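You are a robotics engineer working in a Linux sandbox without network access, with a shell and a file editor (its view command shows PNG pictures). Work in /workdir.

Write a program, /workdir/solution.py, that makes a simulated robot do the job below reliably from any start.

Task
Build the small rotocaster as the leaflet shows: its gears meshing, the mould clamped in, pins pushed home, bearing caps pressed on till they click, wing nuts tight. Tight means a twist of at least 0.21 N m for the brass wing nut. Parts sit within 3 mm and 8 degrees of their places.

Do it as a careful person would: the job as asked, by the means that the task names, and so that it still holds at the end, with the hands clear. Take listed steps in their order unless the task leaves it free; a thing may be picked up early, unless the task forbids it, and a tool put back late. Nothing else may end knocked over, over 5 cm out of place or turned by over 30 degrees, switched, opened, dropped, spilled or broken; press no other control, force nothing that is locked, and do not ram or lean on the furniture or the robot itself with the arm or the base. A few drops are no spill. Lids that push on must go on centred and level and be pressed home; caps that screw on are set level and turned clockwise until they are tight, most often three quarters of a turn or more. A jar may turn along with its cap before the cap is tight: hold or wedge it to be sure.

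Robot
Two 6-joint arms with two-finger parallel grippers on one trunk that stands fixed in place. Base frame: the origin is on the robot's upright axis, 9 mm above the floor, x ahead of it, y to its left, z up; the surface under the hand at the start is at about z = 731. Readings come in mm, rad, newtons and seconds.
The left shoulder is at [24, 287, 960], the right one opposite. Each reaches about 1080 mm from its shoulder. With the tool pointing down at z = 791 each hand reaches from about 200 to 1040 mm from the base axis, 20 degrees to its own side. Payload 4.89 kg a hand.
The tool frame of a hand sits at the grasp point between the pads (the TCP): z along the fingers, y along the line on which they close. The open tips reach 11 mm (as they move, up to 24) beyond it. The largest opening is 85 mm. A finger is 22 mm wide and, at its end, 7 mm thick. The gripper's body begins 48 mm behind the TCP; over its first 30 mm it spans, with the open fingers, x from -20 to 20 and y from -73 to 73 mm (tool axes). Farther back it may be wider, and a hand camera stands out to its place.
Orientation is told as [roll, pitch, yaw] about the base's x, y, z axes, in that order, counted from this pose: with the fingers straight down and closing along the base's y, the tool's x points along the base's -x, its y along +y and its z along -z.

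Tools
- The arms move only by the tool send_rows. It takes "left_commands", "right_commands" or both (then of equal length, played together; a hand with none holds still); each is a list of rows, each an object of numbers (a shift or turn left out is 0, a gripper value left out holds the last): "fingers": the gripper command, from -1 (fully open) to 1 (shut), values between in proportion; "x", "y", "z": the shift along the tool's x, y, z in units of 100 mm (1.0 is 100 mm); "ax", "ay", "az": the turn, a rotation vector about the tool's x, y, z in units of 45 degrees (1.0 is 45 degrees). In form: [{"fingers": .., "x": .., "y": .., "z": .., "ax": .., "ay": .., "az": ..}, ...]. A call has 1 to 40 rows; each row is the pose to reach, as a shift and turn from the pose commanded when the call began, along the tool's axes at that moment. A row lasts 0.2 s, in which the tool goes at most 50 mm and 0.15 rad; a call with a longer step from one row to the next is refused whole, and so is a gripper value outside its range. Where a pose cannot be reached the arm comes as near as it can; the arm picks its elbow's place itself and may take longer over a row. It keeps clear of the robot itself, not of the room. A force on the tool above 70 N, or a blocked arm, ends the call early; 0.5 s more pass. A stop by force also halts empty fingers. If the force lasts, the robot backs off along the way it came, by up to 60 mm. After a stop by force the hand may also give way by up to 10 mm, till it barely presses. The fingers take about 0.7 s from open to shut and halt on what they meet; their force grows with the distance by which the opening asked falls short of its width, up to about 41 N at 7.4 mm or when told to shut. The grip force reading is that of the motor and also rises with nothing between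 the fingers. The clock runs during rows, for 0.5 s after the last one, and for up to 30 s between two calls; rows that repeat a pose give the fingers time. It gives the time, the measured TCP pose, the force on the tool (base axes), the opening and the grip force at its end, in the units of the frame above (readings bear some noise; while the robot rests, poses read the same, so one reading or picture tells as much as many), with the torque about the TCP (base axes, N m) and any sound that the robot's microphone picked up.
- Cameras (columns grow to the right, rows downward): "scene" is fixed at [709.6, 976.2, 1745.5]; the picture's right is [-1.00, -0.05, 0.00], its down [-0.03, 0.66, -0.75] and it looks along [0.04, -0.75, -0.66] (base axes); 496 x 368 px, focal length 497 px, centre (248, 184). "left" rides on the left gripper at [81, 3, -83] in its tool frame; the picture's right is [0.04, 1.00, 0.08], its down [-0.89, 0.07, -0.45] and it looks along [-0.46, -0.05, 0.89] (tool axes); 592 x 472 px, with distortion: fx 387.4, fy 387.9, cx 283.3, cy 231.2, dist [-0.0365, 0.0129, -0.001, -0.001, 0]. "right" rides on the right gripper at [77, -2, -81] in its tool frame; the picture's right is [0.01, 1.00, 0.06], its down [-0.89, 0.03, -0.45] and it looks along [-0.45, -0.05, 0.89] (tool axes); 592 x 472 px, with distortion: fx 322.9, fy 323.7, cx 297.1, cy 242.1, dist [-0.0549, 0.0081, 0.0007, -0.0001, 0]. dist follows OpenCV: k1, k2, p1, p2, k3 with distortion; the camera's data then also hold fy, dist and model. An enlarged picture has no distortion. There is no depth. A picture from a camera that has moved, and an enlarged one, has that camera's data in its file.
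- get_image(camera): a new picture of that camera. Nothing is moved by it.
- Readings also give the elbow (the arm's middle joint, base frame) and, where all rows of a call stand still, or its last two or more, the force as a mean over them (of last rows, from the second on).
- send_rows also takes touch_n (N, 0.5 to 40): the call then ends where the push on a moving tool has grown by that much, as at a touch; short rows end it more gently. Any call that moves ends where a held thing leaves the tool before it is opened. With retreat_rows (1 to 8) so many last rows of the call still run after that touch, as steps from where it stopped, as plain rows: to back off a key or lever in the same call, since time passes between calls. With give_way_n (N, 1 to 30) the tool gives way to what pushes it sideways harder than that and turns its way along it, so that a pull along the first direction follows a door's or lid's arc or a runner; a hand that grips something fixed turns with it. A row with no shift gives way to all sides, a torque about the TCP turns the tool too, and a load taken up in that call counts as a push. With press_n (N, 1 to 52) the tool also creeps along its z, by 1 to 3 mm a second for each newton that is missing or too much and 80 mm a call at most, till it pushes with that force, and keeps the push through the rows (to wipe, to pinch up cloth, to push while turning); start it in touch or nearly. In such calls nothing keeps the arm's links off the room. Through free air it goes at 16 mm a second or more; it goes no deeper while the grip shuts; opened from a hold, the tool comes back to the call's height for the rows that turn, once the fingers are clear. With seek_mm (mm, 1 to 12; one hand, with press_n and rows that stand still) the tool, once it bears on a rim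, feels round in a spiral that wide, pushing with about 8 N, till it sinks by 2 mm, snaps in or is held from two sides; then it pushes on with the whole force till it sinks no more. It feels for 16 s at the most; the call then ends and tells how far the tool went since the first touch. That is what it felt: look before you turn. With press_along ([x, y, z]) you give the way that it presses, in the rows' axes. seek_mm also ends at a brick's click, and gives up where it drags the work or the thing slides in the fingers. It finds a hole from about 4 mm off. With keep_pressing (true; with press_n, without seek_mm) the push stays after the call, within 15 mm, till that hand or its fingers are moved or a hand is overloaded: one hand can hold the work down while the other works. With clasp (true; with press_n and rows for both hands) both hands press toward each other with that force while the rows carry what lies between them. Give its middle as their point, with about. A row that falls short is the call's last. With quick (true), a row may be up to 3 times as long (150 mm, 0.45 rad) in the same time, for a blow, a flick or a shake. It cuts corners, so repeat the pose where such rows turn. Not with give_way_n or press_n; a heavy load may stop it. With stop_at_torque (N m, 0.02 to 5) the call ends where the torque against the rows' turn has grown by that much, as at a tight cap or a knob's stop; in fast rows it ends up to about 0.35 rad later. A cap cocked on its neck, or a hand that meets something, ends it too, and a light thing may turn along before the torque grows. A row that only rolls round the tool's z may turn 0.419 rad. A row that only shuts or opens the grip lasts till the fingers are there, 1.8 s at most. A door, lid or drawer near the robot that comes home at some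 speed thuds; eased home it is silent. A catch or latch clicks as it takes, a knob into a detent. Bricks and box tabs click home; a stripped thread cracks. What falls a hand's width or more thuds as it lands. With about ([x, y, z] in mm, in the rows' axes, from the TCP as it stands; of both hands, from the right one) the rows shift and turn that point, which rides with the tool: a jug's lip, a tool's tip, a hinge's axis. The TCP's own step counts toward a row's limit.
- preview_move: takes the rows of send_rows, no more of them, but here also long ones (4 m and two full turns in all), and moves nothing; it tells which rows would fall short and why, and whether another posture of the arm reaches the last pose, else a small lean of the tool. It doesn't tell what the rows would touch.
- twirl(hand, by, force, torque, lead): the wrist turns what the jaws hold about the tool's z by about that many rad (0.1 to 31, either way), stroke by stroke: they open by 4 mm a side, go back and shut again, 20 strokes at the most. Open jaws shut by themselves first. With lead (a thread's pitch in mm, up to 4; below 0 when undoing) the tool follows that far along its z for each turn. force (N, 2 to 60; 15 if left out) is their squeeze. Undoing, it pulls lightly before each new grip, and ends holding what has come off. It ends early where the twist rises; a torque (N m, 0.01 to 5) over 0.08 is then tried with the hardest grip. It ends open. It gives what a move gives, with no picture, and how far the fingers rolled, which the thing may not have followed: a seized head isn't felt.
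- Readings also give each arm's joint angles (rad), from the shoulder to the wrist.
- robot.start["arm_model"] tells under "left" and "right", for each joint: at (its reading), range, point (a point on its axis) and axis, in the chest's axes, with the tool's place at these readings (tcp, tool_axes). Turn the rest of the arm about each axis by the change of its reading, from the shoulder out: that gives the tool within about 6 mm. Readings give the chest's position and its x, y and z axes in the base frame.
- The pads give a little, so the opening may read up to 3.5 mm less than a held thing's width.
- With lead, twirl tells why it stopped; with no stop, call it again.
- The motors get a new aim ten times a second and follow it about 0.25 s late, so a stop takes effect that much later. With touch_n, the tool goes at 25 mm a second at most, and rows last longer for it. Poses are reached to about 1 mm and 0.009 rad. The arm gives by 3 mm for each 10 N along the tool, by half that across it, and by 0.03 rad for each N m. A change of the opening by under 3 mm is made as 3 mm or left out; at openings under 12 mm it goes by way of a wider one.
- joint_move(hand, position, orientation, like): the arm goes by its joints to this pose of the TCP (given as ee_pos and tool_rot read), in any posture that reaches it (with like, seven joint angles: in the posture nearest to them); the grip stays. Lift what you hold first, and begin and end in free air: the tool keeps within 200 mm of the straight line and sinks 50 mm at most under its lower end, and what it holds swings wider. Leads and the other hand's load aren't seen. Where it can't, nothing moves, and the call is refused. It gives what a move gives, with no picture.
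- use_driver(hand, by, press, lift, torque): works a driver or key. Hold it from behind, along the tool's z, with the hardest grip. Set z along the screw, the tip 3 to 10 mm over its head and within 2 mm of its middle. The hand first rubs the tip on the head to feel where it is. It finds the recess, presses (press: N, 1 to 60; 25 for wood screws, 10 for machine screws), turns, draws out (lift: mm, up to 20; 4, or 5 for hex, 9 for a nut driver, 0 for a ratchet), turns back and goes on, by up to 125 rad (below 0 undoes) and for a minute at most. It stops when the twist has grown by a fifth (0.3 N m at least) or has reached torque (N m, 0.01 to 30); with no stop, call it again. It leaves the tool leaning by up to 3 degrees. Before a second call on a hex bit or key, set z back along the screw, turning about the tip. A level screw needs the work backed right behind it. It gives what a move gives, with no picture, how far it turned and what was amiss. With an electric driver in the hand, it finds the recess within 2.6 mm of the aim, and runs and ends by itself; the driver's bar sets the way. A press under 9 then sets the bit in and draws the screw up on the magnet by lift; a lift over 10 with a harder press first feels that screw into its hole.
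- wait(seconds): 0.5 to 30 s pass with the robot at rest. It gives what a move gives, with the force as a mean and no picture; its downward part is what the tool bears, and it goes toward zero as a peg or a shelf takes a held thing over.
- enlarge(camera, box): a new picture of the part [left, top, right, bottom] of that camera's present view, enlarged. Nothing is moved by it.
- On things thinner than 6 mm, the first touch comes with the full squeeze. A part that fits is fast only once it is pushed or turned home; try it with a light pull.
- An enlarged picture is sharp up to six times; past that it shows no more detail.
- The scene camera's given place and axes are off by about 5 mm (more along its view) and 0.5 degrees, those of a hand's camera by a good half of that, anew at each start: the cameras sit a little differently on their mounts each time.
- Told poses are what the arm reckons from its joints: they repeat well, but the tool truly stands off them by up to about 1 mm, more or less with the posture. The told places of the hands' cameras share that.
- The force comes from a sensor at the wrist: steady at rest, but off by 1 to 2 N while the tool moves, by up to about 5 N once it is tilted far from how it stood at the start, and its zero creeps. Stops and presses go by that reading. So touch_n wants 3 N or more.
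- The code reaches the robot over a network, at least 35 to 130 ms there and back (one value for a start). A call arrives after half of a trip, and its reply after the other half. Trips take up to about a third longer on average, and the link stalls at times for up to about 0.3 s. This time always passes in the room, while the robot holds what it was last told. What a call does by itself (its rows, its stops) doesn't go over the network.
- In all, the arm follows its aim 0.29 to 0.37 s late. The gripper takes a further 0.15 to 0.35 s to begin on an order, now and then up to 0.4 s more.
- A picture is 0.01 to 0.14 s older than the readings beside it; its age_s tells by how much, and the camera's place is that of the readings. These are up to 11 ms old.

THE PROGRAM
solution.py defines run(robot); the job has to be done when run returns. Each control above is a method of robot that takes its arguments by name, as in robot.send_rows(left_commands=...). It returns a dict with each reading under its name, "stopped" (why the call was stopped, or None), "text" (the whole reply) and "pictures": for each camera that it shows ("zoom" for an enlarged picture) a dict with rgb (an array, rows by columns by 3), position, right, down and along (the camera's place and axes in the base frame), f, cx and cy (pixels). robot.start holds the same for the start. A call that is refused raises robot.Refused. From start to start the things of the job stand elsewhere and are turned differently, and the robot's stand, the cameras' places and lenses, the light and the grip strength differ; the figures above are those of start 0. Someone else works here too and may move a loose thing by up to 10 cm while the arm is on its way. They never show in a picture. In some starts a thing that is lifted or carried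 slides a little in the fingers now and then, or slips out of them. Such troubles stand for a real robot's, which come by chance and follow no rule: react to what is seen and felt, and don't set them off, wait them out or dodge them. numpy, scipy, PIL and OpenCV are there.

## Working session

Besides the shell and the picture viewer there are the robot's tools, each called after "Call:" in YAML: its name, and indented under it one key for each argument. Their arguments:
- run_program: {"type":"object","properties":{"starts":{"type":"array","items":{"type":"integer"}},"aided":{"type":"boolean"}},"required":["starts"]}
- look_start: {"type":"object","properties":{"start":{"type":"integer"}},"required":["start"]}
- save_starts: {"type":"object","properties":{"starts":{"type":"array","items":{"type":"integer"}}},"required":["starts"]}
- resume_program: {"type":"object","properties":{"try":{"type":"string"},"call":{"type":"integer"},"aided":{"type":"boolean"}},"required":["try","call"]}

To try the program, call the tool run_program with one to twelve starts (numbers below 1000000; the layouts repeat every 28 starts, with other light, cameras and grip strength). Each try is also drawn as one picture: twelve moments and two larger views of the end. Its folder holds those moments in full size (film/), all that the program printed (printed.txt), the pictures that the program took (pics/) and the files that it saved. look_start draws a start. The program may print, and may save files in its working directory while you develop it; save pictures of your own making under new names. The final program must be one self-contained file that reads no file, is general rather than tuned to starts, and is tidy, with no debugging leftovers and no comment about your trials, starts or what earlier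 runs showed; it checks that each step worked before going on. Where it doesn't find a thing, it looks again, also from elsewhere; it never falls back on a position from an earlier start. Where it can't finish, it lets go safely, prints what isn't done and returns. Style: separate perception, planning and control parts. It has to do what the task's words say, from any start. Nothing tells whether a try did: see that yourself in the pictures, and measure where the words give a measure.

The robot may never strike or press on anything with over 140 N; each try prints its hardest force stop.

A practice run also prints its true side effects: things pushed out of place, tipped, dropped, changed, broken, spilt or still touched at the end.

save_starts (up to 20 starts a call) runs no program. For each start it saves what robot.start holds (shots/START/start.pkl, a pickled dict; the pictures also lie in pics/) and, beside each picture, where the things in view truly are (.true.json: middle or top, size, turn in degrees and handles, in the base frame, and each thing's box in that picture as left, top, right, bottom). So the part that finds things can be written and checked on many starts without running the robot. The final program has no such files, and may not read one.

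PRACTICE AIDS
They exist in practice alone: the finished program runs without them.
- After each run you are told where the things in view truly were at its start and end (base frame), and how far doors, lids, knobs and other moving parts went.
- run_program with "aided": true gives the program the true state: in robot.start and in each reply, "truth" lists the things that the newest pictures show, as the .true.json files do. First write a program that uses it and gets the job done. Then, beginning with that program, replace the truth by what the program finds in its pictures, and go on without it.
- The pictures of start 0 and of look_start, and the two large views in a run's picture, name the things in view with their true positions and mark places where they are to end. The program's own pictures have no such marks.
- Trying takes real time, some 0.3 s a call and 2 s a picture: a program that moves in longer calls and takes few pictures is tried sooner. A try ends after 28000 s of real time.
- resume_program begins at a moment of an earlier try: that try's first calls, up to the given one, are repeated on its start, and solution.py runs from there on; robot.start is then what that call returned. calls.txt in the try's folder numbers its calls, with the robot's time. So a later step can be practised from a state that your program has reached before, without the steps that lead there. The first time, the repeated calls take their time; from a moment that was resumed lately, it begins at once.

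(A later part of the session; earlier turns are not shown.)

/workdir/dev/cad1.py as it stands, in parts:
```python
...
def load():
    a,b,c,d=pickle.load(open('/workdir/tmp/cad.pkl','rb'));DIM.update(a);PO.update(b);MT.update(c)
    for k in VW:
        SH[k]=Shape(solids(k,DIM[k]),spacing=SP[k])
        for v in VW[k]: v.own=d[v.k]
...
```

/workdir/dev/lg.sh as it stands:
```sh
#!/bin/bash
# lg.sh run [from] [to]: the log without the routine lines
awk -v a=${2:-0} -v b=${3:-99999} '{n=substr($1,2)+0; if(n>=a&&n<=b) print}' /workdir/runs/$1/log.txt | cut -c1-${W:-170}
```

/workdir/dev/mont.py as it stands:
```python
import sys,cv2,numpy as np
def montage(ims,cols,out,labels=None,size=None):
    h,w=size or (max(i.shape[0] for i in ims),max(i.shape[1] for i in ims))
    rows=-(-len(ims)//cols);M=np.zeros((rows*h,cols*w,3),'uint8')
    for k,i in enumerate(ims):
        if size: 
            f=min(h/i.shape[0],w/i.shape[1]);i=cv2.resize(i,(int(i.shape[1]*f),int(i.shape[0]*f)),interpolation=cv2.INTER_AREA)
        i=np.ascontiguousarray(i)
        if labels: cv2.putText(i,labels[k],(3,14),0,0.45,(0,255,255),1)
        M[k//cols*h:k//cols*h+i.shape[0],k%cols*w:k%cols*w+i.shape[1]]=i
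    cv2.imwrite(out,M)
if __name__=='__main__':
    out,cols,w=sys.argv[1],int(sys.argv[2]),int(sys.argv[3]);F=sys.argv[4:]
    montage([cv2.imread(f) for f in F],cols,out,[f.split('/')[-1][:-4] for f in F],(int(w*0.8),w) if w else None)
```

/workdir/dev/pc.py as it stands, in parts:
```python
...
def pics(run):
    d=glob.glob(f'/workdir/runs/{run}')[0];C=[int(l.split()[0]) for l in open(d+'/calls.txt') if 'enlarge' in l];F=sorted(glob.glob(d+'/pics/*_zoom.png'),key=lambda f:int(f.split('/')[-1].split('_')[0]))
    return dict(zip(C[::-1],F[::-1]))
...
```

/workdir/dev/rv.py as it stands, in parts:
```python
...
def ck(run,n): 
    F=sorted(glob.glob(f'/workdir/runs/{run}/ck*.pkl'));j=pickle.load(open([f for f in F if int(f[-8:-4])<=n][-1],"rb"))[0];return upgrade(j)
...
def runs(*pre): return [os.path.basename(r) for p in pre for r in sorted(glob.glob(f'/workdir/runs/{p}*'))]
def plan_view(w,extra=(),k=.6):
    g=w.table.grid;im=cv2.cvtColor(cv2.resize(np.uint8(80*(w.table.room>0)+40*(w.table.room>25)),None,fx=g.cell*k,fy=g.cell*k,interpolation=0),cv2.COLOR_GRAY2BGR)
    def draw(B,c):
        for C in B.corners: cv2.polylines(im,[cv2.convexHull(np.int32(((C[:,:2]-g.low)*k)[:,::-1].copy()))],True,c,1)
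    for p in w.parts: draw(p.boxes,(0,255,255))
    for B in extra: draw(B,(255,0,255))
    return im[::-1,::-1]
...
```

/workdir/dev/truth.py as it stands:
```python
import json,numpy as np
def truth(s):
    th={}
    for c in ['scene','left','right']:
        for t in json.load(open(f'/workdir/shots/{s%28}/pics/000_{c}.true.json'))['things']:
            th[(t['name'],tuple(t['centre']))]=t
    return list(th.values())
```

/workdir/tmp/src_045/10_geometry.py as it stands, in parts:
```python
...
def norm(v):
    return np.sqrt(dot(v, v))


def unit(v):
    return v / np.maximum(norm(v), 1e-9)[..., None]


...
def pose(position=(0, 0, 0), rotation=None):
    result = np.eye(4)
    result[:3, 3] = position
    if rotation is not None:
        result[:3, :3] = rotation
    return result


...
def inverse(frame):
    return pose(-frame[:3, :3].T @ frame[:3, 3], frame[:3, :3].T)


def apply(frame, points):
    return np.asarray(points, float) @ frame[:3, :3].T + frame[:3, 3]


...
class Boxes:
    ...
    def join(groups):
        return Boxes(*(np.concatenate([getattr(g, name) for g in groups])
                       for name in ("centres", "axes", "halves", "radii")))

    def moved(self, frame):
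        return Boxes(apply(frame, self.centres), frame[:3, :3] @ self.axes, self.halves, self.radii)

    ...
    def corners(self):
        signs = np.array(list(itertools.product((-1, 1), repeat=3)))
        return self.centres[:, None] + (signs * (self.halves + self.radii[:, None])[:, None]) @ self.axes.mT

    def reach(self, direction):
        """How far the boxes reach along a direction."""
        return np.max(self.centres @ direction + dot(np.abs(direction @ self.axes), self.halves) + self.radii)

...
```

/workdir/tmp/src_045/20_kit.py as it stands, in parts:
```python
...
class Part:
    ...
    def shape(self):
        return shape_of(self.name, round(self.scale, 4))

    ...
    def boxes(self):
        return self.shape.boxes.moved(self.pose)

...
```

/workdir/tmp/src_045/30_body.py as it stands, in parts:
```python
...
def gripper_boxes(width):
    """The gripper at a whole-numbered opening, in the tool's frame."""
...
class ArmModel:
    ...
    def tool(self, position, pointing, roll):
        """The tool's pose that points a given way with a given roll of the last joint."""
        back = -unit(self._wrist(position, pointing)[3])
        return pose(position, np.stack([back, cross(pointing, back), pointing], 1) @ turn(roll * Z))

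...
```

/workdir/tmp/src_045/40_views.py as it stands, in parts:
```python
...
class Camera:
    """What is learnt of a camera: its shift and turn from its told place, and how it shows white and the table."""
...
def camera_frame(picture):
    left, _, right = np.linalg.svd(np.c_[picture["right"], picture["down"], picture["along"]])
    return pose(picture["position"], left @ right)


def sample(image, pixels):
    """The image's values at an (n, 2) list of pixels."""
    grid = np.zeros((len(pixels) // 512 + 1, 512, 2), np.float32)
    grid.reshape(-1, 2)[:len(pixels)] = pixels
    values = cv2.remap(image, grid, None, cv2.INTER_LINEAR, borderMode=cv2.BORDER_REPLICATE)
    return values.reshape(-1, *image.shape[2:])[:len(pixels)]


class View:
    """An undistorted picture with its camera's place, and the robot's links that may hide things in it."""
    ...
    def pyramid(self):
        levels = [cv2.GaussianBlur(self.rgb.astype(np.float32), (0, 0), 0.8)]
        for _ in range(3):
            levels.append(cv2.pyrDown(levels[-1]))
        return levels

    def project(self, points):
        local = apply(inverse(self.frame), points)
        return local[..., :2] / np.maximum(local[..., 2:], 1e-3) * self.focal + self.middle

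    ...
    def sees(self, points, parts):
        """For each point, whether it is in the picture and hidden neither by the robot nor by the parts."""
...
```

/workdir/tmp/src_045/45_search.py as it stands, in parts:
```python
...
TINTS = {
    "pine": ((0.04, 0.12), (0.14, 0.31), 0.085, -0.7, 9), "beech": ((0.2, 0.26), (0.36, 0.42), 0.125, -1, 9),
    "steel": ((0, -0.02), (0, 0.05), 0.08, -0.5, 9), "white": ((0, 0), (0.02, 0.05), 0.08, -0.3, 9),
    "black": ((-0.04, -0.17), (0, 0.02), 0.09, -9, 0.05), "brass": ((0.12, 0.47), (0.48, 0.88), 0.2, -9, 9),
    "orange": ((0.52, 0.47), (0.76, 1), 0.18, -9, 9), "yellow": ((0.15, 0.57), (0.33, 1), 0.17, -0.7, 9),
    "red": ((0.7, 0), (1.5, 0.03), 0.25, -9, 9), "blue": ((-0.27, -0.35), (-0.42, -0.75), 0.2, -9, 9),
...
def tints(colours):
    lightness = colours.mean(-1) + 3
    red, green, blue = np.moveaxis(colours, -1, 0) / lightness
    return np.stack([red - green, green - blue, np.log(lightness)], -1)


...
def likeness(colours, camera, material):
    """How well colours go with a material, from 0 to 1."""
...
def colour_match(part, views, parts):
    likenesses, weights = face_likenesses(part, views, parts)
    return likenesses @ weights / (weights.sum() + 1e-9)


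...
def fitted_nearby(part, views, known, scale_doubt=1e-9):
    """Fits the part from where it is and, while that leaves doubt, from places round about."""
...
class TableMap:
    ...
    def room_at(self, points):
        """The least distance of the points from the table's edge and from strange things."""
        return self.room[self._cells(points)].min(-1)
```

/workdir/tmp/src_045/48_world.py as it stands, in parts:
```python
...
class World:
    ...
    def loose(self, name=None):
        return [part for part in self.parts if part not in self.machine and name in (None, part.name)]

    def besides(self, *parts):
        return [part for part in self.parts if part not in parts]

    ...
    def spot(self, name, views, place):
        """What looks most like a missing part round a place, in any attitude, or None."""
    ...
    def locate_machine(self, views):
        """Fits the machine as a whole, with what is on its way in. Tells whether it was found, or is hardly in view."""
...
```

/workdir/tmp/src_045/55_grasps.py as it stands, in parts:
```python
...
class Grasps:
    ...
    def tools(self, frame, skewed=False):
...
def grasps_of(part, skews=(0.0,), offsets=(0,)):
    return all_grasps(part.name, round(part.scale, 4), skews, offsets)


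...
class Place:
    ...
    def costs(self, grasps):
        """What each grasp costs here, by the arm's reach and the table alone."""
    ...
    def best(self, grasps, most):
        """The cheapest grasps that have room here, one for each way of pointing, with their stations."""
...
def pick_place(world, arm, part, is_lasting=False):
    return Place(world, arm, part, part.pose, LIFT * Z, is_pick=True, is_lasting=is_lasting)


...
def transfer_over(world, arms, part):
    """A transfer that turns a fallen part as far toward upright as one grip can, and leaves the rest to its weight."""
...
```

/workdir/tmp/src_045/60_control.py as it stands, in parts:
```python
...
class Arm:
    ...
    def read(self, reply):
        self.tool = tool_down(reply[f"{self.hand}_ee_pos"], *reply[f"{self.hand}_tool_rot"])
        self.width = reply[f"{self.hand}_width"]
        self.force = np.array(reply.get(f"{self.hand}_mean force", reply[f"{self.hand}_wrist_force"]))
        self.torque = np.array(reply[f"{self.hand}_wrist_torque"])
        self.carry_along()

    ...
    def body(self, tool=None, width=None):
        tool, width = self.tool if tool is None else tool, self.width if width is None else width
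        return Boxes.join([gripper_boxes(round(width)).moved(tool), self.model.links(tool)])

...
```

View /workdir/tmp/a.png

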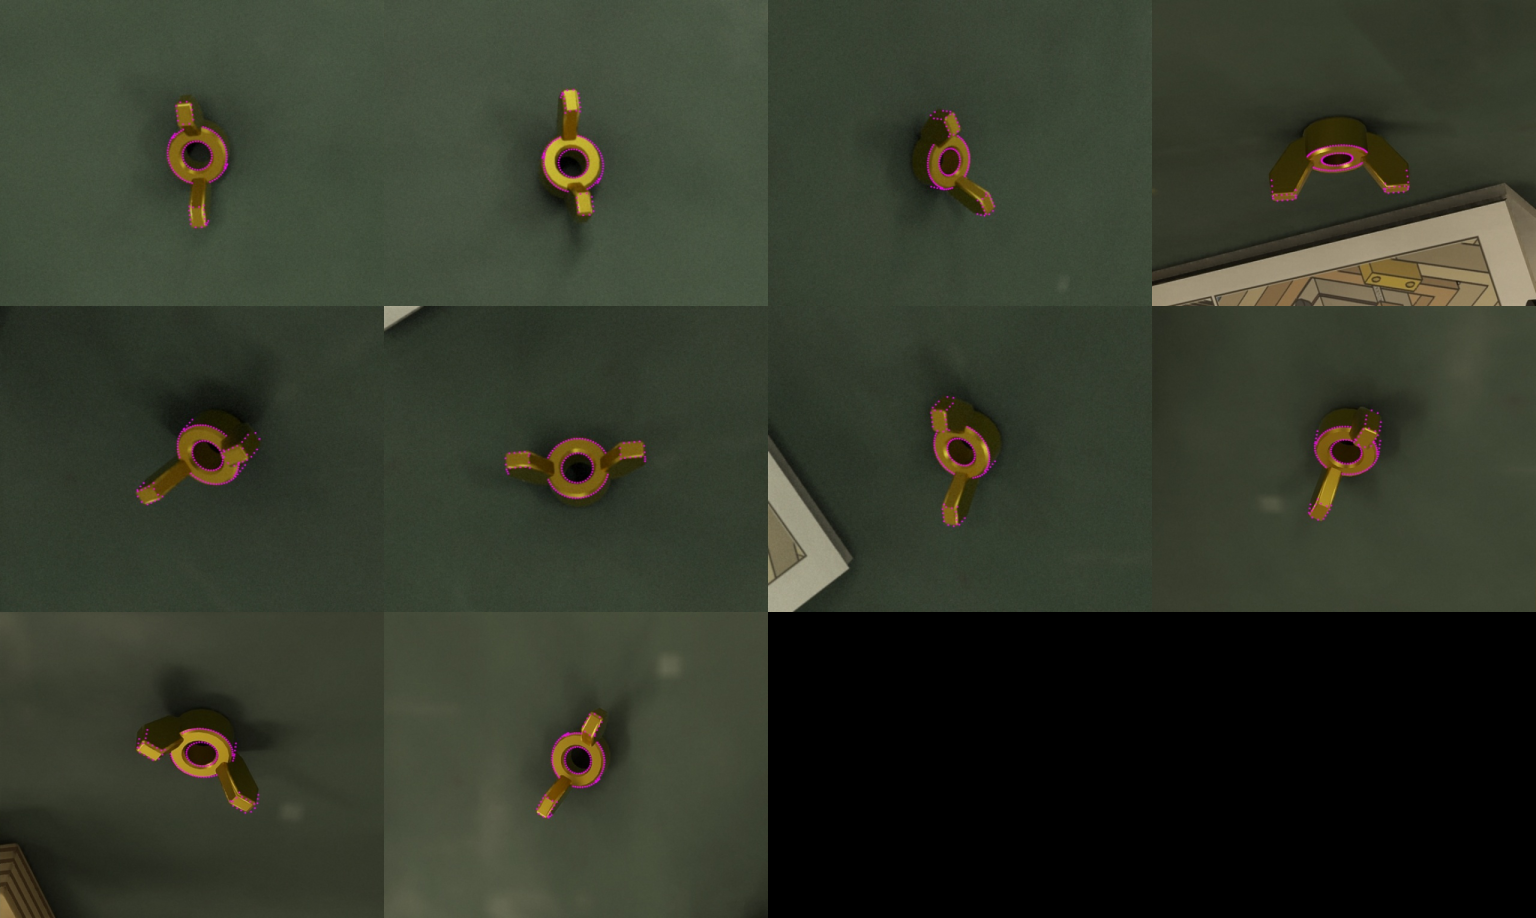

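```bash
cd /workdir/dev && sed -n 1,67p ../src/45_search.py; W=130 ./lg.sh 045_start165 76 200 | grep -vE "review|machine" | head -50
```

```text
# ======================================================================================================================
# Perception: colours, finding the parts and mapping the table
# ======================================================================================================================

# Each material's tints lie about a line in (red less green, green less blue): its ends, its least width, and the
# least and most lightness against the table's.
TINTS = {
    "pine": ((0.04, 0.12), (0.14, 0.31), 0.085, -0.7, 9), "beech": ((0.2, 0.26), (0.36, 0.42), 0.125, -1, 9),
    "steel": ((0, -0.02), (0, 0.05), 0.08, -0.5, 9), "white": ((0, 0), (0.02, 0.05), 0.08, -0.3, 9),
    "black": ((-0.04, -0.17), (0, 0.02), 0.09, -9, 0.05), "brass": ((0.12, 0.47), (0.48, 0.88), 0.2, -9, 9),
    "orange": ((0.52, 0.47), (0.76, 1), 0.18, -9, 9), "yellow": ((0.15, 0.57), (0.33, 1), 0.17, -0.7, 9),
    "red": ((0.7, 0), (1.5, 0.03), 0.25, -9, 9), "blue": ((-0.27, -0.35), (-0.42, -0.75), 0.2, -9, 9),
}
LEVEL_DOUBT = (10, 10, 0.02, 1e-5, 1e-5, 0.3)
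LEAST_QUALITY = 0.35


def tints(colours):
    lightness = colours.mean(-1) + 3
    red, green, blue = np.moveaxis(colours, -1, 0) / lightness
    return np.stack([red - green, green - blue, np.log(lightness)], -1)


def learn_colours(camera, views):
    """Takes white from the lightest pixels and the table's colour from the greenish ones."""
    colours = np.concatenate([view.pyramid[2].reshape(-1, 3) for view in views if view.camera is camera])
    colours = colours[colours.max(1) < 250]
    white = np.median(colours[colours.min(1) >= np.percentile(colours.min(1), 97)], 0)
    camera.white = white / white.mean()
    seen = tints(colours / camera.white)
    greenness = seen[:, 1] - 3 * seen[:, 0]
    camera.table = np.median(seen[greenness > np.percentile(greenness, 60)], 0)


def likeness(colours, camera, material):
    """How well colours go with a material, from 0 to 1."""
    seen = tints(colours / camera.white)
    table = (0.7 * camera.table[:2], 1.3 * camera.table[:2], 0.07, -9, 9)
    start, end, width, darkest, lightest = TINTS.get(material, table)
    offset, line = seen[..., :2] - np.float32(start), np.float32(end) - np.float32(start)
    offset -= np.clip(offset @ line / (line @ line), 0, 1)[..., None] * line
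    width = np.maximum(width, 0.28 * norm(seen[..., :2] - offset))
    lightness = seen[..., 2] - camera.table[2]
    misfit = dot(offset, offset) / width ** 2 + ((lightness - np.clip(lightness, darkest, lightest)) / 0.25) ** 2
    return 1 / (1 + misfit ** 2)


def likeness_image(view, material):
    if material not in view.likenesses:
        view.likenesses[material] = np.uint8(255 * likeness(view.pyramid[0], view.camera, material))
    return view.likenesses[material].astype(np.float32) / 255


def face_likenesses(part, views, parts, only=None):
    """For each material of the part that is in view, how well its faces show it, and a weight."""
    points, normals, materials = part.shape.faces
    points, normals = apply(part.pose, points + 0.3 * normals), normals @ part.pose[:3, :3].T
    values = {material: [] for material in set(materials)}
    for view in views:
        seen = (dot(normals, unit(view.eye - points)) > 0.3) & ((materials == only) | (only is None))
        seen[seen] = view.sees(points[seen], {part, *parts})
        colours = sample(view.pyramid[0], view.project(points[seen]))
        for material in set(materials[seen]):
            values[material].extend(likeness(colours[materials[seen] == material], view.camera, material))
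    return np.array([(np.mean(group), np.sqrt(len(group))) for group in values.values() if group]).reshape(-1, 2).T


[79] confirm wing nut 0.75
[82] grip wing nut right -12.98 2.62 1.83 10.2
[84] SETBACK the fingers didn't close properly on the wing nut
[84] == built 0 t 146 real 341 wing nut
[93] spot wing nut 0.67 1.59 [ 704.88 -138.35  737.9 ]
[99] stray wing nut 0.53 1.58 [ 705.16 -138.33    6.72] [-0.  0.  1.] True
[102] confirm wing nut 0.65
[105] grip wing nut left 0.59 8.15 4.5 40.17
[106] drawn [-0.13 -0.87 -0.23] False
[112] confirm wing nut 0.8
[112] == built 0 t 208 real 383
[120] grip base right -0.1 0.54 0.04 9.97
[124] == built 0 t 236 real 403
[128] confirm upright 0.73
[131] grip upright right -0.37 0.02 0.0 0.3
[132] drawn [-0.02 -0.12  1.23] False
[138] confirm upright 0.73
[138] == built 0 t 258 real 418
[142] confirm clamp bar 0.95
[145] grip clamp bar right -0.11 2.51 1.83 20.28
[146] drawn [ 0.48 -0.22  0.34] False
[152] confirm clamp bar 0.94
[152] == built 0 t 284 real 435
[156] confirm wing nut 0.0
[156] SETBACK the wing nut isn't where it was
[156] == built 0 t 289 real 440 wing nut
[164] spot wing nut 0.88 1.19 [ 991.09 -507.69  737.91]
[170] stray wing nut 0.61 1.6 [ 991.2  -507.64    6.71] [0.01 0.01 1.  ] True
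[172] confirm outer frame 0.77
[175] grip outer frame right -0.25 1.99 0.83 20.23
[176] drawn [-0.02 -0.19  1.46] False
[182] confirm outer frame 0.78
[182] == built 0 t 344 real 483
[187] confirm wing nut 0.83
[190] grip wing nut right 0.19 9.24 8.2 9.41
[191] drawn [-0.41 -0.43  0.5 ] False
[197] confirm wing nut 0.74
[197] == built 0 t 379 real 505
```

```bash
cd /workdir/dev && export OMP_NUM_THREADS=1 OPENBLAS_NUM_THREADS=1 && cat pc.py | head -12; head -c 600 ../runs/045_start165/pics/057_zoom.json; echo; sed -n 630,634p ../runs/045_start165/calls.txt; grep -n "def trace" -A42 lib.py | head -80
```

```text
# pc.py run scale cols call... : the pictures of these calls, into tmp/a.png
import sys,cv2,glob,numpy as np
def pics(run):
    d=glob.glob(f'/workdir/runs/{run}')[0];C=[int(l.split()[0]) for l in open(d+'/calls.txt') if 'enlarge' in l];F=sorted(glob.glob(d+'/pics/*_zoom.png'),key=lambda f:int(f.split('/')[-1].split('_')[0]))
    return dict(zip(C[::-1],F[::-1]))
if __name__=='__main__':
    P=pics(sys.argv[1]);k=float(sys.argv[2]);cols=int(sys.argv[3]);T=[cv2.resize(cv2.imread(P[min(P,key=lambda c:abs(c-int(n)))]),(int(640*k),int(510*k)),interpolation=cv2.INTER_AREA) for n in sys.argv[4:]]
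    T+=[T[0]*0]*(-len(T)%cols);cv2.imwrite('/workdir/tmp/a.png',np.vstack([np.hstack(T[i:i+cols]) for i in range(0,len(T),cols)]))
{"position": [698.8, 222.1, 1089.5], "right": [0.198, 0.9112, 0.3612], "down": [0.9646, -0.2467, 0.0936], "along": [0.1744, 0.33, -0.9277], "f": 358.4, "cx": 301.8, "cy": 236.7, "age_s": 0.036}
630 1167.2 s enlarge
631 1170.4 s send_rows
632 1170.4 s enlarge
633 1177.5 s send_rows
634 1177.6 s enlarge
29:def trace(*a):
30-    a=list(a)
31-    if a[0]=='reply':
32-        if 'out of reach' in a[3]: say('SHORT',' '.join(l for l in a[3].split('\n') if 'reach' in l or 'joint angles' in l or 'ee_pos' in l or 'tool_rot' in l))
33-        if not (a[2] or a[1] and 'as was asked' not in a[1] and 'torque' not in a[1]): return
34-        a=[(a[1] or '')[:90],a[2].split('\n')[0]]
35-    if a[0]=='mark':
36-        Counted.mark=a[1];return
37-    if a[0]=='dump':
38-        if Counted.live: pickle.dump(a[1:],open(f'd{Counted.n:04d}.pkl','wb'))
39-        return
40-    if a[0]=='route':
41-        _,w,arm,goal,opening,route=a
42-        if route: return
43-        s=Surroundings(w,arm);a=['no route',arm.hand,s.gap(arm.aim,opening),s.gap(goal,opening),goal[:3,3]]
44-    if a[0]=='seek': a=['seek',' '.join(l for l in a[1].split('\n') if not l.startswith(('left_','right_','chest','t:')))[:300]]
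45-    if a[0]=='setback': Counted.setbacks.append(f'{Counted.n}:{a[1]}'[:60]);a=['SETBACK',a[1]]
46-    if a[0]=='checkpoint':
47-        j=a[1];k=len(j.world.built) if j.world else -1;Counted.job=j
48-        if Counted.live: pickle.dump((j,Counted.n),open(f'ck{Counted.n:04d}.pkl','wb'))
49-        say(f'== built {k} t {Counted.t:.0f} real {time.time()-T0:.0f}',*(j.world.missing() if j.world else []))
50-        if k>=Counted.stop: raise Halt
51-        return
52-    for i,x in enumerate(a):
53-        if isinstance(x,list) and x and isinstance(x[0],View):
54-            if Counted.live:
55-                n=f'v{Counted.n:04d}';cv2.imwrite(n+'.jpg',np.hstack([cv2.resize(overlay(v,a[i+1]),(640,510),interpolation=cv2.INTER_AREA) for v in x]))
56-            a[i:]=[]
57-            break
58-    say(*a)
59-def dev_run(robot,resume=None,stop=99):
60-    global Job
61-    Counted.stop=stop;robot=Counted(robot);Real=Job
62-    if resume:
63-        job,Counted.n=pickle.load(open(resume,'rb'));upgrade(job);job.rig.robot=robot
64-        def Job(r):
65-            globals()['Job']=Real;return job
66-    try:
67-        run(robot)
68-        if getattr(Counted,'recheck',0) and not Counted.job.left_to_do():
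69-            say('RECHECK');j=Counted.job;j.tight_nuts=[];j.work();j.withdraw()
70-    except Halt: pass
71-    except Exception:
```

```bash
cd /workdir/dev && export OMP_NUM_THREADS=1 OPENBLAS_NUM_THREADS=1 && cat > t4.py <<'E'
from rv import *
import re
D=[]
for run in runs('038','040','041','042','045'):
    L=open(f'/workdir/runs/{run}/log.txt').read().split('\n');P=pics(run)
    for a,b in zip(L,L[1:]):
        m=re.match(r'\[(\d+)\] confirm wing nut ([\d.]+)',a)
        if not m or float(m[2])<.15: continue
        n=int(m[1]);j=ck(run,n-1);w=j.world
        J=json.load(open(P[n][:-3]+'json'));J['rgb']=cv2.imread(P[n])[...,::-1].copy()
        hand='left' if 'nut left' in b else 'right' if 'nut right' in b else None
        if not hand:
            if abs(J['position'][1])<350: continue
            hand='left' if J['position'][1]>0 else 'right'
        arm=[x for x in j.arms if x.hand==hand][0];v=View(J,arm.camera,arm.body(camera_frame(J)@inverse(arm.mount),32))
        C=w.loose('wing nut')
        if not C: continue
        p=min(C,key=lambda p:norm(p.centre-v.eye))
        if norm(p.centre-v.eye)>300: continue
        q,s=fitted_nearby(p,[v],w.besides(p))
        if abs(q-float(m[2]))>.1: continue
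        pts,nrm,mat=s.shape.faces;pts,nrm=apply(s.pose,pts+.3*nrm),nrm@s.pose[:3,:3].T
        seen=dot(nrm,unit(v.eye-pts))>.3;seen[seen]=v.sees(pts[seen],{s})
        col=sample(v.pyramid[0],v.project(pts[seen]))
        D.append((run,n,q,colour_match(s,[v],[]),col,arm.camera,nrm[seen]))
pickle.dump(D,open('/workdir/tmp/nutcol.pkl','wb'))
for run,n,q,c,col,cam,nrm in sorted(D,key=lambda d:d[2])[:14]+sorted(D,key=lambda d:d[2])[-3:]:
    T=tints(col/cam.white);top=nrm[:,2]>.9
    print(run,n,round(q,2),round(c,2),np.median(T[top],0),np.median(T[~top],0),top.mean().round(2),cam.table)
print(len(D))
E
python3 t4.py
```

```text
045_start165 1979 0.33 0.45 [0.09 0.74 4.96] [0.02 0.94 3.54] 0.32 [-0.14  0.13  4.17]
045_start165 1258 0.37 0.53 [0.19 0.83 4.73] [0.09 0.92 3.48] 0.32 [-0.14  0.13  4.17]
045_start169 778 0.4 0.59 [0.06 0.59 5.07] [0.07 0.83 3.7 ] 0.29 [-0.18  0.08  4.18]
038_start127 740 0.45 0.61 [0.12 0.67 5.15] [0.09 0.87 3.86] 0.32 [-0.25  0.22  4.36]
045_start168 117 0.48 0.67 [0.18 0.72 4.91] [0.03 0.82 3.68] 0.32 [-0.21  0.16  4.11]
038_start126 747 0.49 0.67 [0.1  0.66 5.11] [-0.01  0.74  4.02] 0.32 [-0.24  0.01  4.37]
045_start169 792 0.49 0.58 [0.25 0.81 4.45] [0.08 0.88 3.7 ] 0.29 [-0.18  0.08  4.18]
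042_start161 885 0.49 0.54 [0.33 0.63 4.56] [0.18 0.93 3.76] 0.11 [-0.23  0.14  4.58]
045_start166 801 0.51 0.61 [0.23 0.86 4.85] [0.09 0.88 4.22] 0.32 [-0.21  0.15  4.69]
040_start134 51 0.51 0.74 [0.11 0.56 5.07] [0.12 0.72 3.78] 0.29 [-0.2   0.03  4.49]
042_start162 79 0.53 0.84 [0.12 0.57 5.2 ] [0.1  0.67 3.95] 0.32 [-0.26  0.06  4.35]
045_start166 157 0.54 0.61 [0.23 0.85 4.81] [0.09 0.93 3.73] 0.32 [-0.21  0.15  4.69]
045_start169 2233 0.54 0.63 [0.24 0.82 4.32] [0.13 0.86 3.72] 0.33 [-0.18  0.07  4.01]
042_start159 108 0.56 0.61 [0.24 0.83 4.79] [0.09 0.9  3.9 ] 0.29 [-0.21  0.23  4.5 ]
040_start137 79 0.89 0.92 [0.38 0.87 4.5 ] [0.55 0.99 4.15] 0.33 [-0.24  0.18  4.52]
040_start144 80 0.92 0.95 [0.3  0.79 4.46] [0.49 0.92 4.12] 0.33 [-0.16  0.18  4.35]
042_start164 178 0.92 0.96 [0.36 0.74 4.16] [0.61 0.9  3.84] 0.38 [-0.17  0.05  4.35]
160
```

```bash
cd /workdir/dev && export OMP_NUM_THREADS=1 OPENBLAS_NUM_THREADS=1 && cat > t2.py <<'E'
from rv import *
D=pickle.load(open('/workdir/tmp/nutcol.pkl','rb'))
def rgb(t):
    # colour with these tints
    g=(3-t[0]+t[1])/3; return np.array([g+t[0],g,g-t[1]])*100
cam=Camera();cam.white=np.ones(3);cam.table=np.array([-.2,.1,4.3])
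for P in [TINTS['brass'],((0.14,0.72),(0.42,0.85),0.28,-9,9),((0.12,0.72),(0.42,0.85),0.25,-9,9),((0.12,0.76),(0.40,0.82),0.27,-9,9),((0.12,0.72),(0.4,0.85),0.3,-9,9)]:
    TINTS['brass']=P
    M=np.array([likeness(d[4],d[5],'brass').mean() for d in D])
    print(P,np.percentile(M,[0,2,10,50]),[round(float(likeness(rgb(t),cam,'brass')),2) for t in [(.14,.31),(.2,.26),(.36,.42),(.52,.47),(.76,1),(-.2,.2)]])
E
python3 t2.py; sed -n 217,275p ../src/45_search.py
```

```text
((0.12, 0.47), (0.48, 0.88), 0.2, -9, 9) [0.23 0.54 0.65 0.79] [0.66, 0.36, 0.43, 0.17, 0.53, 0.05]
((0.14, 0.72), (0.42, 0.85), 0.28, -9, 9) [0.21 0.72 0.82 0.89] [0.17, 0.11, 0.24, 0.21, 0.31, 0.04]
((0.12, 0.72), (0.42, 0.85), 0.25, -9, 9) [0.19 0.65 0.78 0.88] [0.11, 0.07, 0.16, 0.14, 0.27, 0.03]
((0.12, 0.76), (0.4, 0.82), 0.27, -9, 9) [0.2  0.64 0.8  0.88] [0.11, 0.07, 0.18, 0.21, 0.22, 0.03]
((0.12, 0.72), (0.4, 0.85), 0.3, -9, 9) [0.23 0.74 0.85 0.9 ] [0.21, 0.14, 0.28, 0.24, 0.33, 0.05]
    part = max(quarter_turns(part), key=lambda turned: colour_evidence(turned, views, known))
    return fitted_nearby(part, views, known, scale_doubt)


def guesses_in_hand(part, tool):
    """Yields guesses, with how far to look for their edges, for a part that may have slid between the fingers."""
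    slides = sorted(itertools.product((0, -9, 9), (0, 9, -6, 18), (0, -0.25, 0.25, -0.5, 0.5)),
                    key=lambda slide: norm(np.multiply(slide, (1, 0.7, 30))))
    small = [(0, 0, 0), *(side * row for row in np.diag([2.5, 2.5, 0.06]) for side in SIDES)]
    for count, (across, along, angle) in enumerate(small + slides):
        step = np.r_[tool[:3, :3] @ (across, 0, along), angle * tool[:3, 1]]
        guess = Guess([part.at(nudged(part.pose, step, apply(tool, 15 * Z)))], (6, 1, 6, 0.02, 0.2, 0.02), tool[:3, :3])
        yield guess, 2 if count < len(small) else np.clip(part.shape.radius / 6, 3, 10)


def guesses_in_seat(part, seat, host):
    """Yields guesses, with how far to look for their edges, for a part that has been left in its seat."""
    doubt = (0.5, 0.5, 3, 0.01, 0.01, 0.3) if seat.name == "wing nut" else (2, 2, 2, 0.1, 0.1, 0.1)
    home = part.nearest_pose(seat.poses(part, host))
    for count in range(150):
        off = DICE.uniform(-1, 1, 6) * np.minimum(seat.play, 1.6) * (count > 1)
        short = DICE.uniform(0, seat.depth + 2) * (count > 15 and count % 4 > 0)
        frame = shifted(home @ small_pose(off), -short * seat.direction(host))
        yield Guess([part.at(frame)], doubt), (2, 4, 6)[count % 3]


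def best_guess(guesses, views, known, floor):
    """Fits guesses for one part in turn till one is good enough, and gives the best one's pose."""
    best = (-1, None)
    for count, (guess, span) in enumerate(guesses):
        fit([guess], views, known, np.geomspace(span, 0.8, 9), floor)
        quality = guess.agreement * (0.5 + 0.5 * colour_match(guess.parts[0], views, known))
        best = max(best, (quality, guess.parts[0].pose), key=lambda entry: entry[0])
        if count > 6 and best[0] > 0.8 - count / 300:
            break
    return best[1]


def find_standing(blank, count, floor, table, views, known, scale_doubt=1e-9):
    """What may be so many parts like the blank that stand upright on the table, as (quality, part), best first."""
    masks = {view: open_pixels(view, known) for view in views}
    found = []
    for part in likely_places(blank, floor, table, masks):
        sure = [other for quality, other in found if quality > 0.6]
        if len(sure) < count and all(part.boxes.gap(other.boxes) > 0 for other in sure):
            found.append(best_fit(part, views, known + sure, scale_doubt))
    return sorted(found, key=lambda entry: -entry[0])


def find_base(floor, table, views):
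    """The base, which tells the kit's scale and the table's height better than the given floor does."""
    found = [entry for scale in (0.95, 1, 1.05)
             for entry in find_standing(Part("base", scale, np.eye(4)), 1, floor, table, views, [], scale_doubt=0.02)]
    quality, base = max(found, key=lambda entry: entry[0], default=(0, None))
    for count in range(100 if base else 0):
        if count > 3 and quality > 0.8 - count / 400:
            break
        trial = Part("base", DICE.normal(base.scale, 0.025), shifted(base.pose, DICE.normal(0, (4, 4, 7))))
        for _ in range(2):
```

```bash
cd /workdir/dev && sed -i 's/"brass": ((0.12, 0.47), (0.48, 0.88), 0.2, -9, 9)/"brass": ((0.14, 0.72), (0.42, 0.85), 0.28, -9, 9)/' ../src/45_search.py && cat > t2.py <<'E'
import re,glob,collections,numpy as np
for key in ('confirm','stray'):
    D=collections.defaultdict(list)
    for f in glob.glob('/workdir/runs/0[34][0-9]_*/log.txt'):
        if int(f.split('/')[-2][:3])<33: continue
        for l in open(f):
            m=re.match(r'\[(\d+)\] '+key+r' ([a-z ]+) ([\d.]+)',l)
            if m and float(m[3])>.2: D[m[2]].append((float(m[3]),f.split('/')[-2][9:]+':'+m[1]))
    for k,v in D.items():
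        v=[x for x in sorted(v) if not x[1].startswith(('165','169')) or k!='wing nut'];print(key,k,len(v),np.percentile([x[0] for x in v],[5,50]).round(2),' '.join(f'{a}@{b}' for a,b in v[:5]))
E
python3 t2.py; W=130 ./lg.sh 045_start169 810 1130 | grep -vE "review|machine" | head -30 | cut -c1-100; python3 pc.py 045_start169 .5 4 817 819 821 823 825 827 829 1028
```

```text
confirm upright 202 [0.59 0.81] 0.43@133:143 0.44@133:61 0.45@120:170 0.51@161:47 0.52@108:192
confirm long cap 406 [0.82 0.93] 0.47@160:572 0.73@152:366 0.75@171:776 0.75@172:151 0.76@151:103
confirm short cap 278 [0.81 0.92] 0.57@153:75 0.65@153:65 0.69@160:740 0.71@166:105 0.75@111:111
confirm clamp bar 199 [0.66 0.95] 0.52@172:397 0.53@172:387 0.54@146:37 0.55@109:129 0.57@172:47
confirm pin 363 [0.66 0.84] 0.22@161:322 0.37@159:353 0.4@159:358 0.42@159:76 0.43@159:290
confirm rest 298 [0.59 0.89] 0.51@171:1855 0.53@164:752 0.54@171:2318 0.55@171:2381 0.56@171:1708
confirm outer frame 91 [0.78 0.89] 0.56@116:391 0.71@154:416 0.72@126:379 0.76@165:351 0.77@165:172
confirm inner frame 112 [0.77 0.85] 0.71@108:37 0.73@127:479 0.73@161:585 0.75@135:47 0.76@115:476
confirm mould 104 [0.51 0.87] 0.45@159:457 0.46@131:378 0.48@159:447 0.49@159:671 0.49@159:696
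confirm wing nut 392 [0.52 0.7 ] 0.28@138:692 0.37@126:743 0.41@137:143 0.45@127:740 0.45@171:145
confirm crank 69 [0.6  0.67] 0.57@158:1122 0.59@161:1448 0.6@122:1003 0.6@162:1532 0.6@170:1047
stray wing nut 155 [0.25 0.68] 0.21@163:1132 0.22@126:1867 0.23@163:1390 0.23@172:1269 0.24@163:1020
stray rest 121 [0.71 0.84] 0.27@164:616 0.46@164:737 0.58@172:421 0.62@167:393 0.63@135:307
stray pin 44 [0.22 0.59] 0.21@137:1532 0.21@137:400 0.22@137:414 0.23@137:900 0.24@137:1410
stray clamp bar 15 [0.61 0.95] 0.34@161:571 0.72@164:667 0.86@139:58 0.88@169:679 0.88@171:1537
stray short cap 11 [0.75 0.94] 0.73@166:102 0.77@112:90 0.81@166:687 0.9@161:693 0.91@124:546
stray long cap 39 [0.8  0.89] 0.73@171:844 0.77@120:675 0.8@171:1006 0.81@126:108 0.82@120:746
stray outer frame 4 [0.69 0.76] 0.68@167:381 0.73@169:388 0.78@127:385 0.8@166:204
stray crank 6 [0.68 0.72] 0.67@159:178 0.71@148:1091 0.72@148:1066 0.72@168:1105 0.74@152:1097
stray inner frame 10 [0.73 0.8 ] 0.72@159:582 0.74@160:289 0.75@161:583 0.77@164:603 0.79@164:60
stray mould 12 [0.68 0.78] 0.66@157:687 0.7@159:694 0.72@161:171 0.73@163:568 0.74@163:593
stray upright 9 [0.61 0.83] 0.5@161:209 0.78@129:250 0.82@157:286 0.82@160:301 0.83@145:151
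[810] drawn [-0.27  0.31  0.88] False
[812]   thud
[813] SETBACK INJECTED drop of the wing nut
[813] == built 15 t 1498 real 1521
[813] dropped wing nut [699.6   67.82 205.  ]
[822] spot wing nut 0.43 1.54 [774.81 -23.87 908.6 ]
[829] stray wing nut 0.14 1.82 [774.25 -25.42 169.41] [ 0.19 -0.97 -0.16] True
[837] spot wing nut 0.58 1.06 [ 472.86 -117.86  934.43]
[844] stray wing nut 0.06 1.99 [ 472.52 -118.04  198.28] [ 0.06 -0.03  1.  ] False
[851] spot wing nut 0.58 1.37 [1053.36 -121.65  760.47]
[858] stray wing nut 0.29 2.04 [1054.09 -121.08   25.48] [ 0.03 -0.45 -0.89] True
[864] spot wing nut 0.49 1.06 [ 819.71 -516.95  860.55]
[870] stray wing nut 0.0 1.83 [ 819.22 -517.1   124.63] [-0.19 -0.82  0.55] True
[877] spot wing nut 0.41 1.38 [801.45 436.27 755.01]
[883] stray wing nut 0.25 1.16 [803.59 437.07  13.31] [-0.16  0.74 -0.65] False
[890] spot wing nut 0.6 1.65 [1058.96  -94.58  756.11]
[896] stray wing nut 0.25 2.08 [1058.67  -94.3    20.3 ] [ 0.27  0.58 -0.77] True
[903] spot wing nut 0.51 1.69 [1075.93   28.23  787.77]
[909] stray wing nut 0.28 1.48 [1076.88   26.5    52.07] [-0.16 -0.9  -0.39] True
[916] spot wing nut 0.36 1.45 [ 773.99 -638.77  763.88]
[922] stray wing nut 0.09 1.85 [ 776.17 -639.56   28.1 ] [-0.33 -0.91  0.23] True
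[929] spot wing nut 0.59 0.34 [803.84 437.26 744.88]
[935] stray wing nut 0.5 0.13 [803.85 437.44  10.69] [-0.1   0.65  0.75] False
[942] spot wing nut 0.49 1.46 [ 977.84 -635.41  794.78]
[948] stray wing nut 0.04 1.88 [ 977.45 -636.06   59.88] [0.18 0.35 0.92] True
[955] spot wing nut 0.22 1.66 [1148.62  527.77  807.88]
[955] SETBACK the wing nut wasn't found
[955] == built 15 t 1866 real 1817 wing nut
[963] spot wing nut 0.67 0.37 [881.57 -39.67 851.14]
[970] stray wing nut 0.0 2.0 [882.31 -40.03 115.26] [ 0.15  0.44 -0.89] True
```

View /workdir/tmp/a.png

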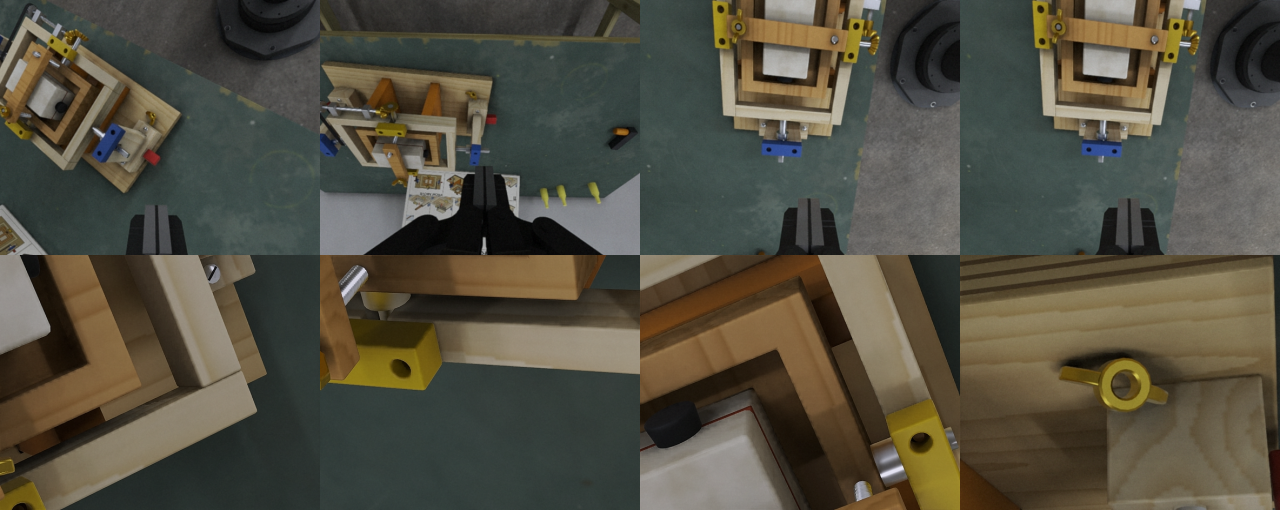

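```bash
cd /workdir/dev && export OMP_NUM_THREADS=1 OPENBLAS_NUM_THREADS=1 && cat > t2.py <<'E'
from rv import *
for n in (822,837,963):
    w,name,place,V=pickle.load(open(f'/workdir/runs/045_start169/d{n:04d}.pkl','rb'))
    for v in V: v.likenesses={}
    w.locate_machine(V);w.spot(name,V,place)
j=ck('045_start172',855);w=j.world
for p in w.loose(): print(p.name,p.centre-w.floor*Z,p.pose[2,:3])
p=w.loose('wing nut')[0]
for a in j.arms:
    g=grasps_of(p,offsets=(0,8,-8));pl=pick_place(w,a,p);print(a.hand,np.isfinite(pl.costs(g)).sum(),len(pl.best(g,40)[1]))
print(w.scale,w.moved,p.boxes.reach(-Z)+w.floor,p.boxes.reach(Z)-w.floor)
t=transfer_over(w,j.arms,p);print(t and t.cost)
E
python3 t2.py; W=130 ./lg.sh 045_start172 743 785 | grep -vE "review|machine"
```

```text
[0] machine 0.87 5182 [-0.11 -0.05 -0.02  0.    0.    0.  ]
[0] spot wing nut 0.61 1.34 [679.33  52.23 760.67]
[0] machine 0.83 4949 [-0.01 -0.16 -0.03 -0.    0.    0.  ]
[0] spot wing nut 0.63 1.93 [679.38  52.37 761.02]
[0] machine 0.83 5343 [ 1.52  0.4   0.02  0.    0.   -0.01]
[0] spot wing nut 0.53 1.79 [629.98 -67.84 866.15]
crank [780.74 306.11  10.83] [-0. -0.  1.]
wing nut [ 701.77 -326.75    5.75] [ 0.    0.82 -0.57]
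left 4 0
right 23 0
0.9777328039217799 ['clamp bar', 'pin', 'pin', 'pin', 'long cap', 'long cap', 'long cap', 'wing nut', 'wing nut', 'pin', 'clamp bar'] -0.15789259087580376 15.496045166640442
None
[743] stray wing nut 0.74 1.74 [ 701.77 -326.75    5.75] [-0.   -0.82 -0.57] True
[745] confirm wing nut 0.89
[748] grip wing nut right -0.29 1.68 1.5 0.42
[749] drawn [ 0.1  -0.06  0.84] False
[753] measure 83 w70 b83 o87 i88 s96 m68 c91
[753] line up [-0.98  0.61 14.32] [6.89 4.46 1.15]
[760] measure 85 w73 o75 i87 s96 m69 c92
[760] line up [-0.57  0.26 -0.17] [3.35 2.25 0.22]
[767] measure 85 w70 b85 o85 i86 s96 m74 c91
[767] line up [ 0.16 -1.    0.22] [-4.77 -2.57 -0.01]
[778] measure 84 w72 o83 i86 s96 m64 c92
[778] line up [ 0.12 -0.26 -0.79] [-1.74 -3.   -0.16]
[783] in [-0.45 -0.52  6.64]
```

```bash
cd /workdir/dev && export OMP_NUM_THREADS=1 OPENBLAS_NUM_THREADS=1 && cat > t2.py <<'E'
from rv import *
j=ck('045_start172',855);w=j.world
p=w.loose('wing nut')[0];a=j.arms[1]
g=grasps_of(p,offsets=(0,8,-8));pl=pick_place(w,a,p);c=pl.costs(g)
for k in np.nonzero(np.isfinite(c))[0][::2]:
    G=g[k];tool=G.tools(p.pose)
    print(G.widths.round(1),G.costs.round(1),c[k].round(1),tool[:3,2],np.round([gripper_boxes(round(G.widths + 3)).moved(G.frames).gap(p.shape.boxes, 2),gripper_boxes(round(G.widths)).moved(tool).gap(pl.obstacles, 2),gripper_boxes(round(G.widths+18)).moved(tool).gap(p.boxes, 3)],2))
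print(p.shape.low,p.shape.high,p.shape.boxes.centres,p.shape.boxes.halves)
E
python3 t2.py; grep -h "stray wing nut" ../runs/0[34]*/log.txt | awk '$5>0.5' | sed -E 's/.*\] \[(.*)\] (True|False)/\1/' | awk '{printf "%.1f\n",$3}' | sort -n | uniq -c | tr '\n' ';'
```

```text
27.8 6.2 0.8 [ 0.54 -0.18 -0.82] [  0.98 -29.6    3.  ]
27.8 6.2 0.1 [ 0.25 -0.08 -0.97] [  0.98 -23.26   3.  ]
27.8 6.2 0.0 [ 0.08 -0.03 -1.  ] [  0.98 -23.3    3.  ]
27.8 4.8 0.0 [-0.08  0.03 -1.  ] [ 0.98 -9.26  3.  ]
27.8 6.2 0.0 [-0.08  0.03 -1.  ] [ 0.98 -8.9   3.  ]
27.8 6.2 0.4 [-0.4   0.13 -0.91] [ 0.98 -8.97  3.  ]
27.8 6.2 0.8 [-0.4   0.13 -0.91] [ 0.98 -8.97  3.  ]
27.8 4.8 0.4 [-0.08  0.03 -1.  ] [ 0.98 -9.26  3.  ]
27.8 6.2 0.4 [-0.08  0.03 -1.  ] [  0.98 -15.42   3.  ]
27.8 6.2 0.4 [ 0.08 -0.03 -1.  ] [  0.98 -13.76   3.  ]
27.8 6.2 0.5 [ 0.25 -0.08 -0.97] [  0.98 -23.26   3.  ]
27.8 6.2 1.2 [ 0.54 -0.18 -0.82] [  0.98 -29.6    3.  ]
[-14.52  -6.75  -0.  ] [14.52  6.75 14.67] [[  0.     0.     3.42]
 [ 11.49   0.    11.73]
 [  8.9    0.     7.33]
 [-11.49   0.    11.73]
 [ -8.9    0.     7.33]] [[6.75 6.75 3.42]
 [2.4  1.66 2.93]
 [3.13 1.66 5.38]
 [2.4  1.66 2.93]
 [3.13 1.66 5.38]]
     82 -0.6;      4 -0.5;      1 -0.4;      1 -0.3;      7 -0.1;      3 -0.0;      2 0.0;     31 1.0;
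```

```bash
cd /workdir/dev && export OMP_NUM_THREADS=1 OPENBLAS_NUM_THREADS=1 && cat > t2.py <<'E'
from rv import *
j=ck('045_start172',855);w=j.world
for B in w.table.strangers: print(B.corners.reshape(-1,3).min(0)-w.floor*Z,B.corners.reshape(-1,3).max(0)-w.floor*Z)
im=plan_view(ck('045_start172',40).world,w.table.strangers,.5)
P=pics('045_start172');T=np.hstack([cv2.resize(cv2.imread(P[n]),(im.shape[1]//3,265)) for n in (869,871,873)])
cv2.imwrite('/workdir/tmp/a.png',np.vstack([im[:,:T.shape[1]],T]))
n=0
for run in runs('040','041','042','045'):
    w=ck(run,40).world
    for B in w.table.strangers:
        C=B.corners.reshape(-1,3)
        if C[:,0].min()<900 and w.table.room_at(C.mean(0)[None])>20: print(run,C.min(0)[:2].round(),C.max(0)[:2].round(),round(C[:,2].max()-w.floor))
E
python3 t2.py; grep -n "class TableMap" -A62 ../src/45_search.py
```

```text
[1202.5 -327.5    0. ] [1232.5 -322.5   45. ]
[1047.5 -312.5    0. ] [1137.5 -282.5  135. ]
[1147.5 -322.5    0. ] [1237.5 -282.5  135. ]
[1047.5 -282.5    0. ] [1242.5 -242.5  292.5]
[1047.5 -242.5    0. ] [1262.5 -202.5  320. ]
[1052.5 -202.5    0. ] [1097.5 -192.5   67.5]
[1102.5 -182.5    0. ] [1127.5 -162.5   37.5]
[1177.5 -202.5    0. ] [1262.5 -162.5  127.5]
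[1072.5 -127.5    0. ] [1097.5 -122.5   37.5]
[1102.5 -162.5    0. ] [1127.5 -157.5   37.5]
[1132.5 -162.5    0. ] [1172.5 -132.5   60. ]
[1177.5 -162.5    0. ] [1202.5 -157.5   37.5]
[1072.5 -122.5    0. ] [1132.5  -82.5   90. ]
[1222.5 -122.5    0. ] [1307.5  -82.5  127.5]
[1082.5  -82.5    0. ] [1297.5  -42.5  320. ]
[1082.5  -42.5    0. ] [1312.5   -2.5  320. ]
[1082.5   -2.5    0. ] [1237.5   37.5  232.5]
[1237.5   -2.5    0. ] [1312.5   37.5  112.5]
[1087.5   37.5    0. ] [1237.5   77.5  225. ]
[1177.5   67.5    0. ] [1242.5   77.5   97.5]
[1242.5   37.5    0. ] [1272.5   52.5   45. ]
[1277.5   37.5    0. ] [1312.5   47.5   52.5]
[1097.5   77.5    0. ] [1242.5  112.5  217.5]
[1282.5  202.5    0. ] [1312.5  227.5   45. ]
[1172.5  297.5    0. ] [1197.5  317.5   37.5]
[1172.5  317.5    0. ] [1197.5  322.5   37.5]
283:class TableMap:
284-    """Where the table is bare, and boxes around whatever else stands on it besides the parts.
285-
286-    The edge is a pose on its front edge, with x pointing inward.
287-    """
288-
289-    def __init__(self, area, floor, views, parts):
290-        self.grid = Grid(*area, 5.0)
291-        bare = np.max([self.grid.warp(view, likeness_image(view, "table"), floor) for view in views], 0) > 0.5
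292-        seen = np.max([self.grid.warp(view, open_pixels(view, parts), floor) for view in views], 0) > 0.5
293-        _, labels, stats, _ = cv2.connectedComponentsWithStats(
294-            cv2.morphologyEx(np.uint8(bare), cv2.MORPH_OPEN, np.ones((5, 5))))
295-        outline = cv2.convexHull(cv2.findNonZero(np.uint8(labels == 1 + stats[1:, cv2.CC_STAT_AREA].argmax())))
296-        self.top = cv2.fillConvexPoly(np.zeros(bare.shape, np.uint8), outline, 1)
297-        columns = np.percentile(np.nonzero(self.top)[1], (25, 75)).astype(int)
298-        ends = self.grid.position(np.c_[self.top.argmax(0)[columns] - 0.5, columns])
299-        self.edge = pose(np.r_[ends.mean(0), floor], turn(-np.arctan2(*(ends[1] - ends[0])) * Z))
300-        strange = cv2.morphologyEx(np.uint8(self.top & seen & ~bare & ~self.covered(parts, 30)), cv2.MORPH_OPEN,
301-                                   np.ones((5, 5)))
302-        self.room = cv2.distanceTransform(self.top & ~strange, cv2.DIST_L2, 3) * self.grid.cell
303-        self.strangers = [Boxes.of([solid]) for solid in self._boxes_around(strange, floor)]
304-
305-    def covered(self, parts, margin):
306-        mask = np.zeros(self.grid.size, np.uint8)
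307-        for part in parts:
308-            cv2.fillConvexPoly(mask, cv2.convexHull(self.grid.index(part.corners)[:, ::-1].copy()), 1)
309-        return cv2.distanceTransform(1 - mask, cv2.DIST_L2, 3) <= margin / self.grid.cell
310-
311-    def _boxes_around(self, mask, floor, strip=8):
312-        for column in range(0, mask.shape[1], strip):
313-            for left, top, width, height, _ in cv2.connectedComponentsWithStats(mask[:, column:column + strip])[2][1:]:
314-                low = self.grid.position((top - 0.5, column + left - 0.5))
315-                high = low + self.grid.cell * np.array([height, width])
316-                yield box((low[0], high[0]), (low[1], high[1]), (floor, floor + min(320, 1.5 * (high[0] - low[0]))))
317-
318-    def _cells(self, points):
319-        return tuple(np.moveaxis(np.clip(self.grid.index(points), 0, np.subtract(self.grid.size, 1)), -1, 0))
320-
321-    def holds(self, point):
322-        return bool(self.top[self._cells(point)])
323-
324-    def spread_places(self):
325-        """Places that, looked at in turn, show all of the table that is within reach."""
326-        places = [np.array([x, y]) for x in (700.0, 950.0) for y in range(-750, 751, 250)]
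327-        return sorted(filter(self.holds, places), key=lambda place: abs(place[1]))
328-
329-    def room_at(self, points):
330-        """The least distance of the points from the table's edge and from strange things."""
331-        return self.room[self._cells(points)].min(-1)
```

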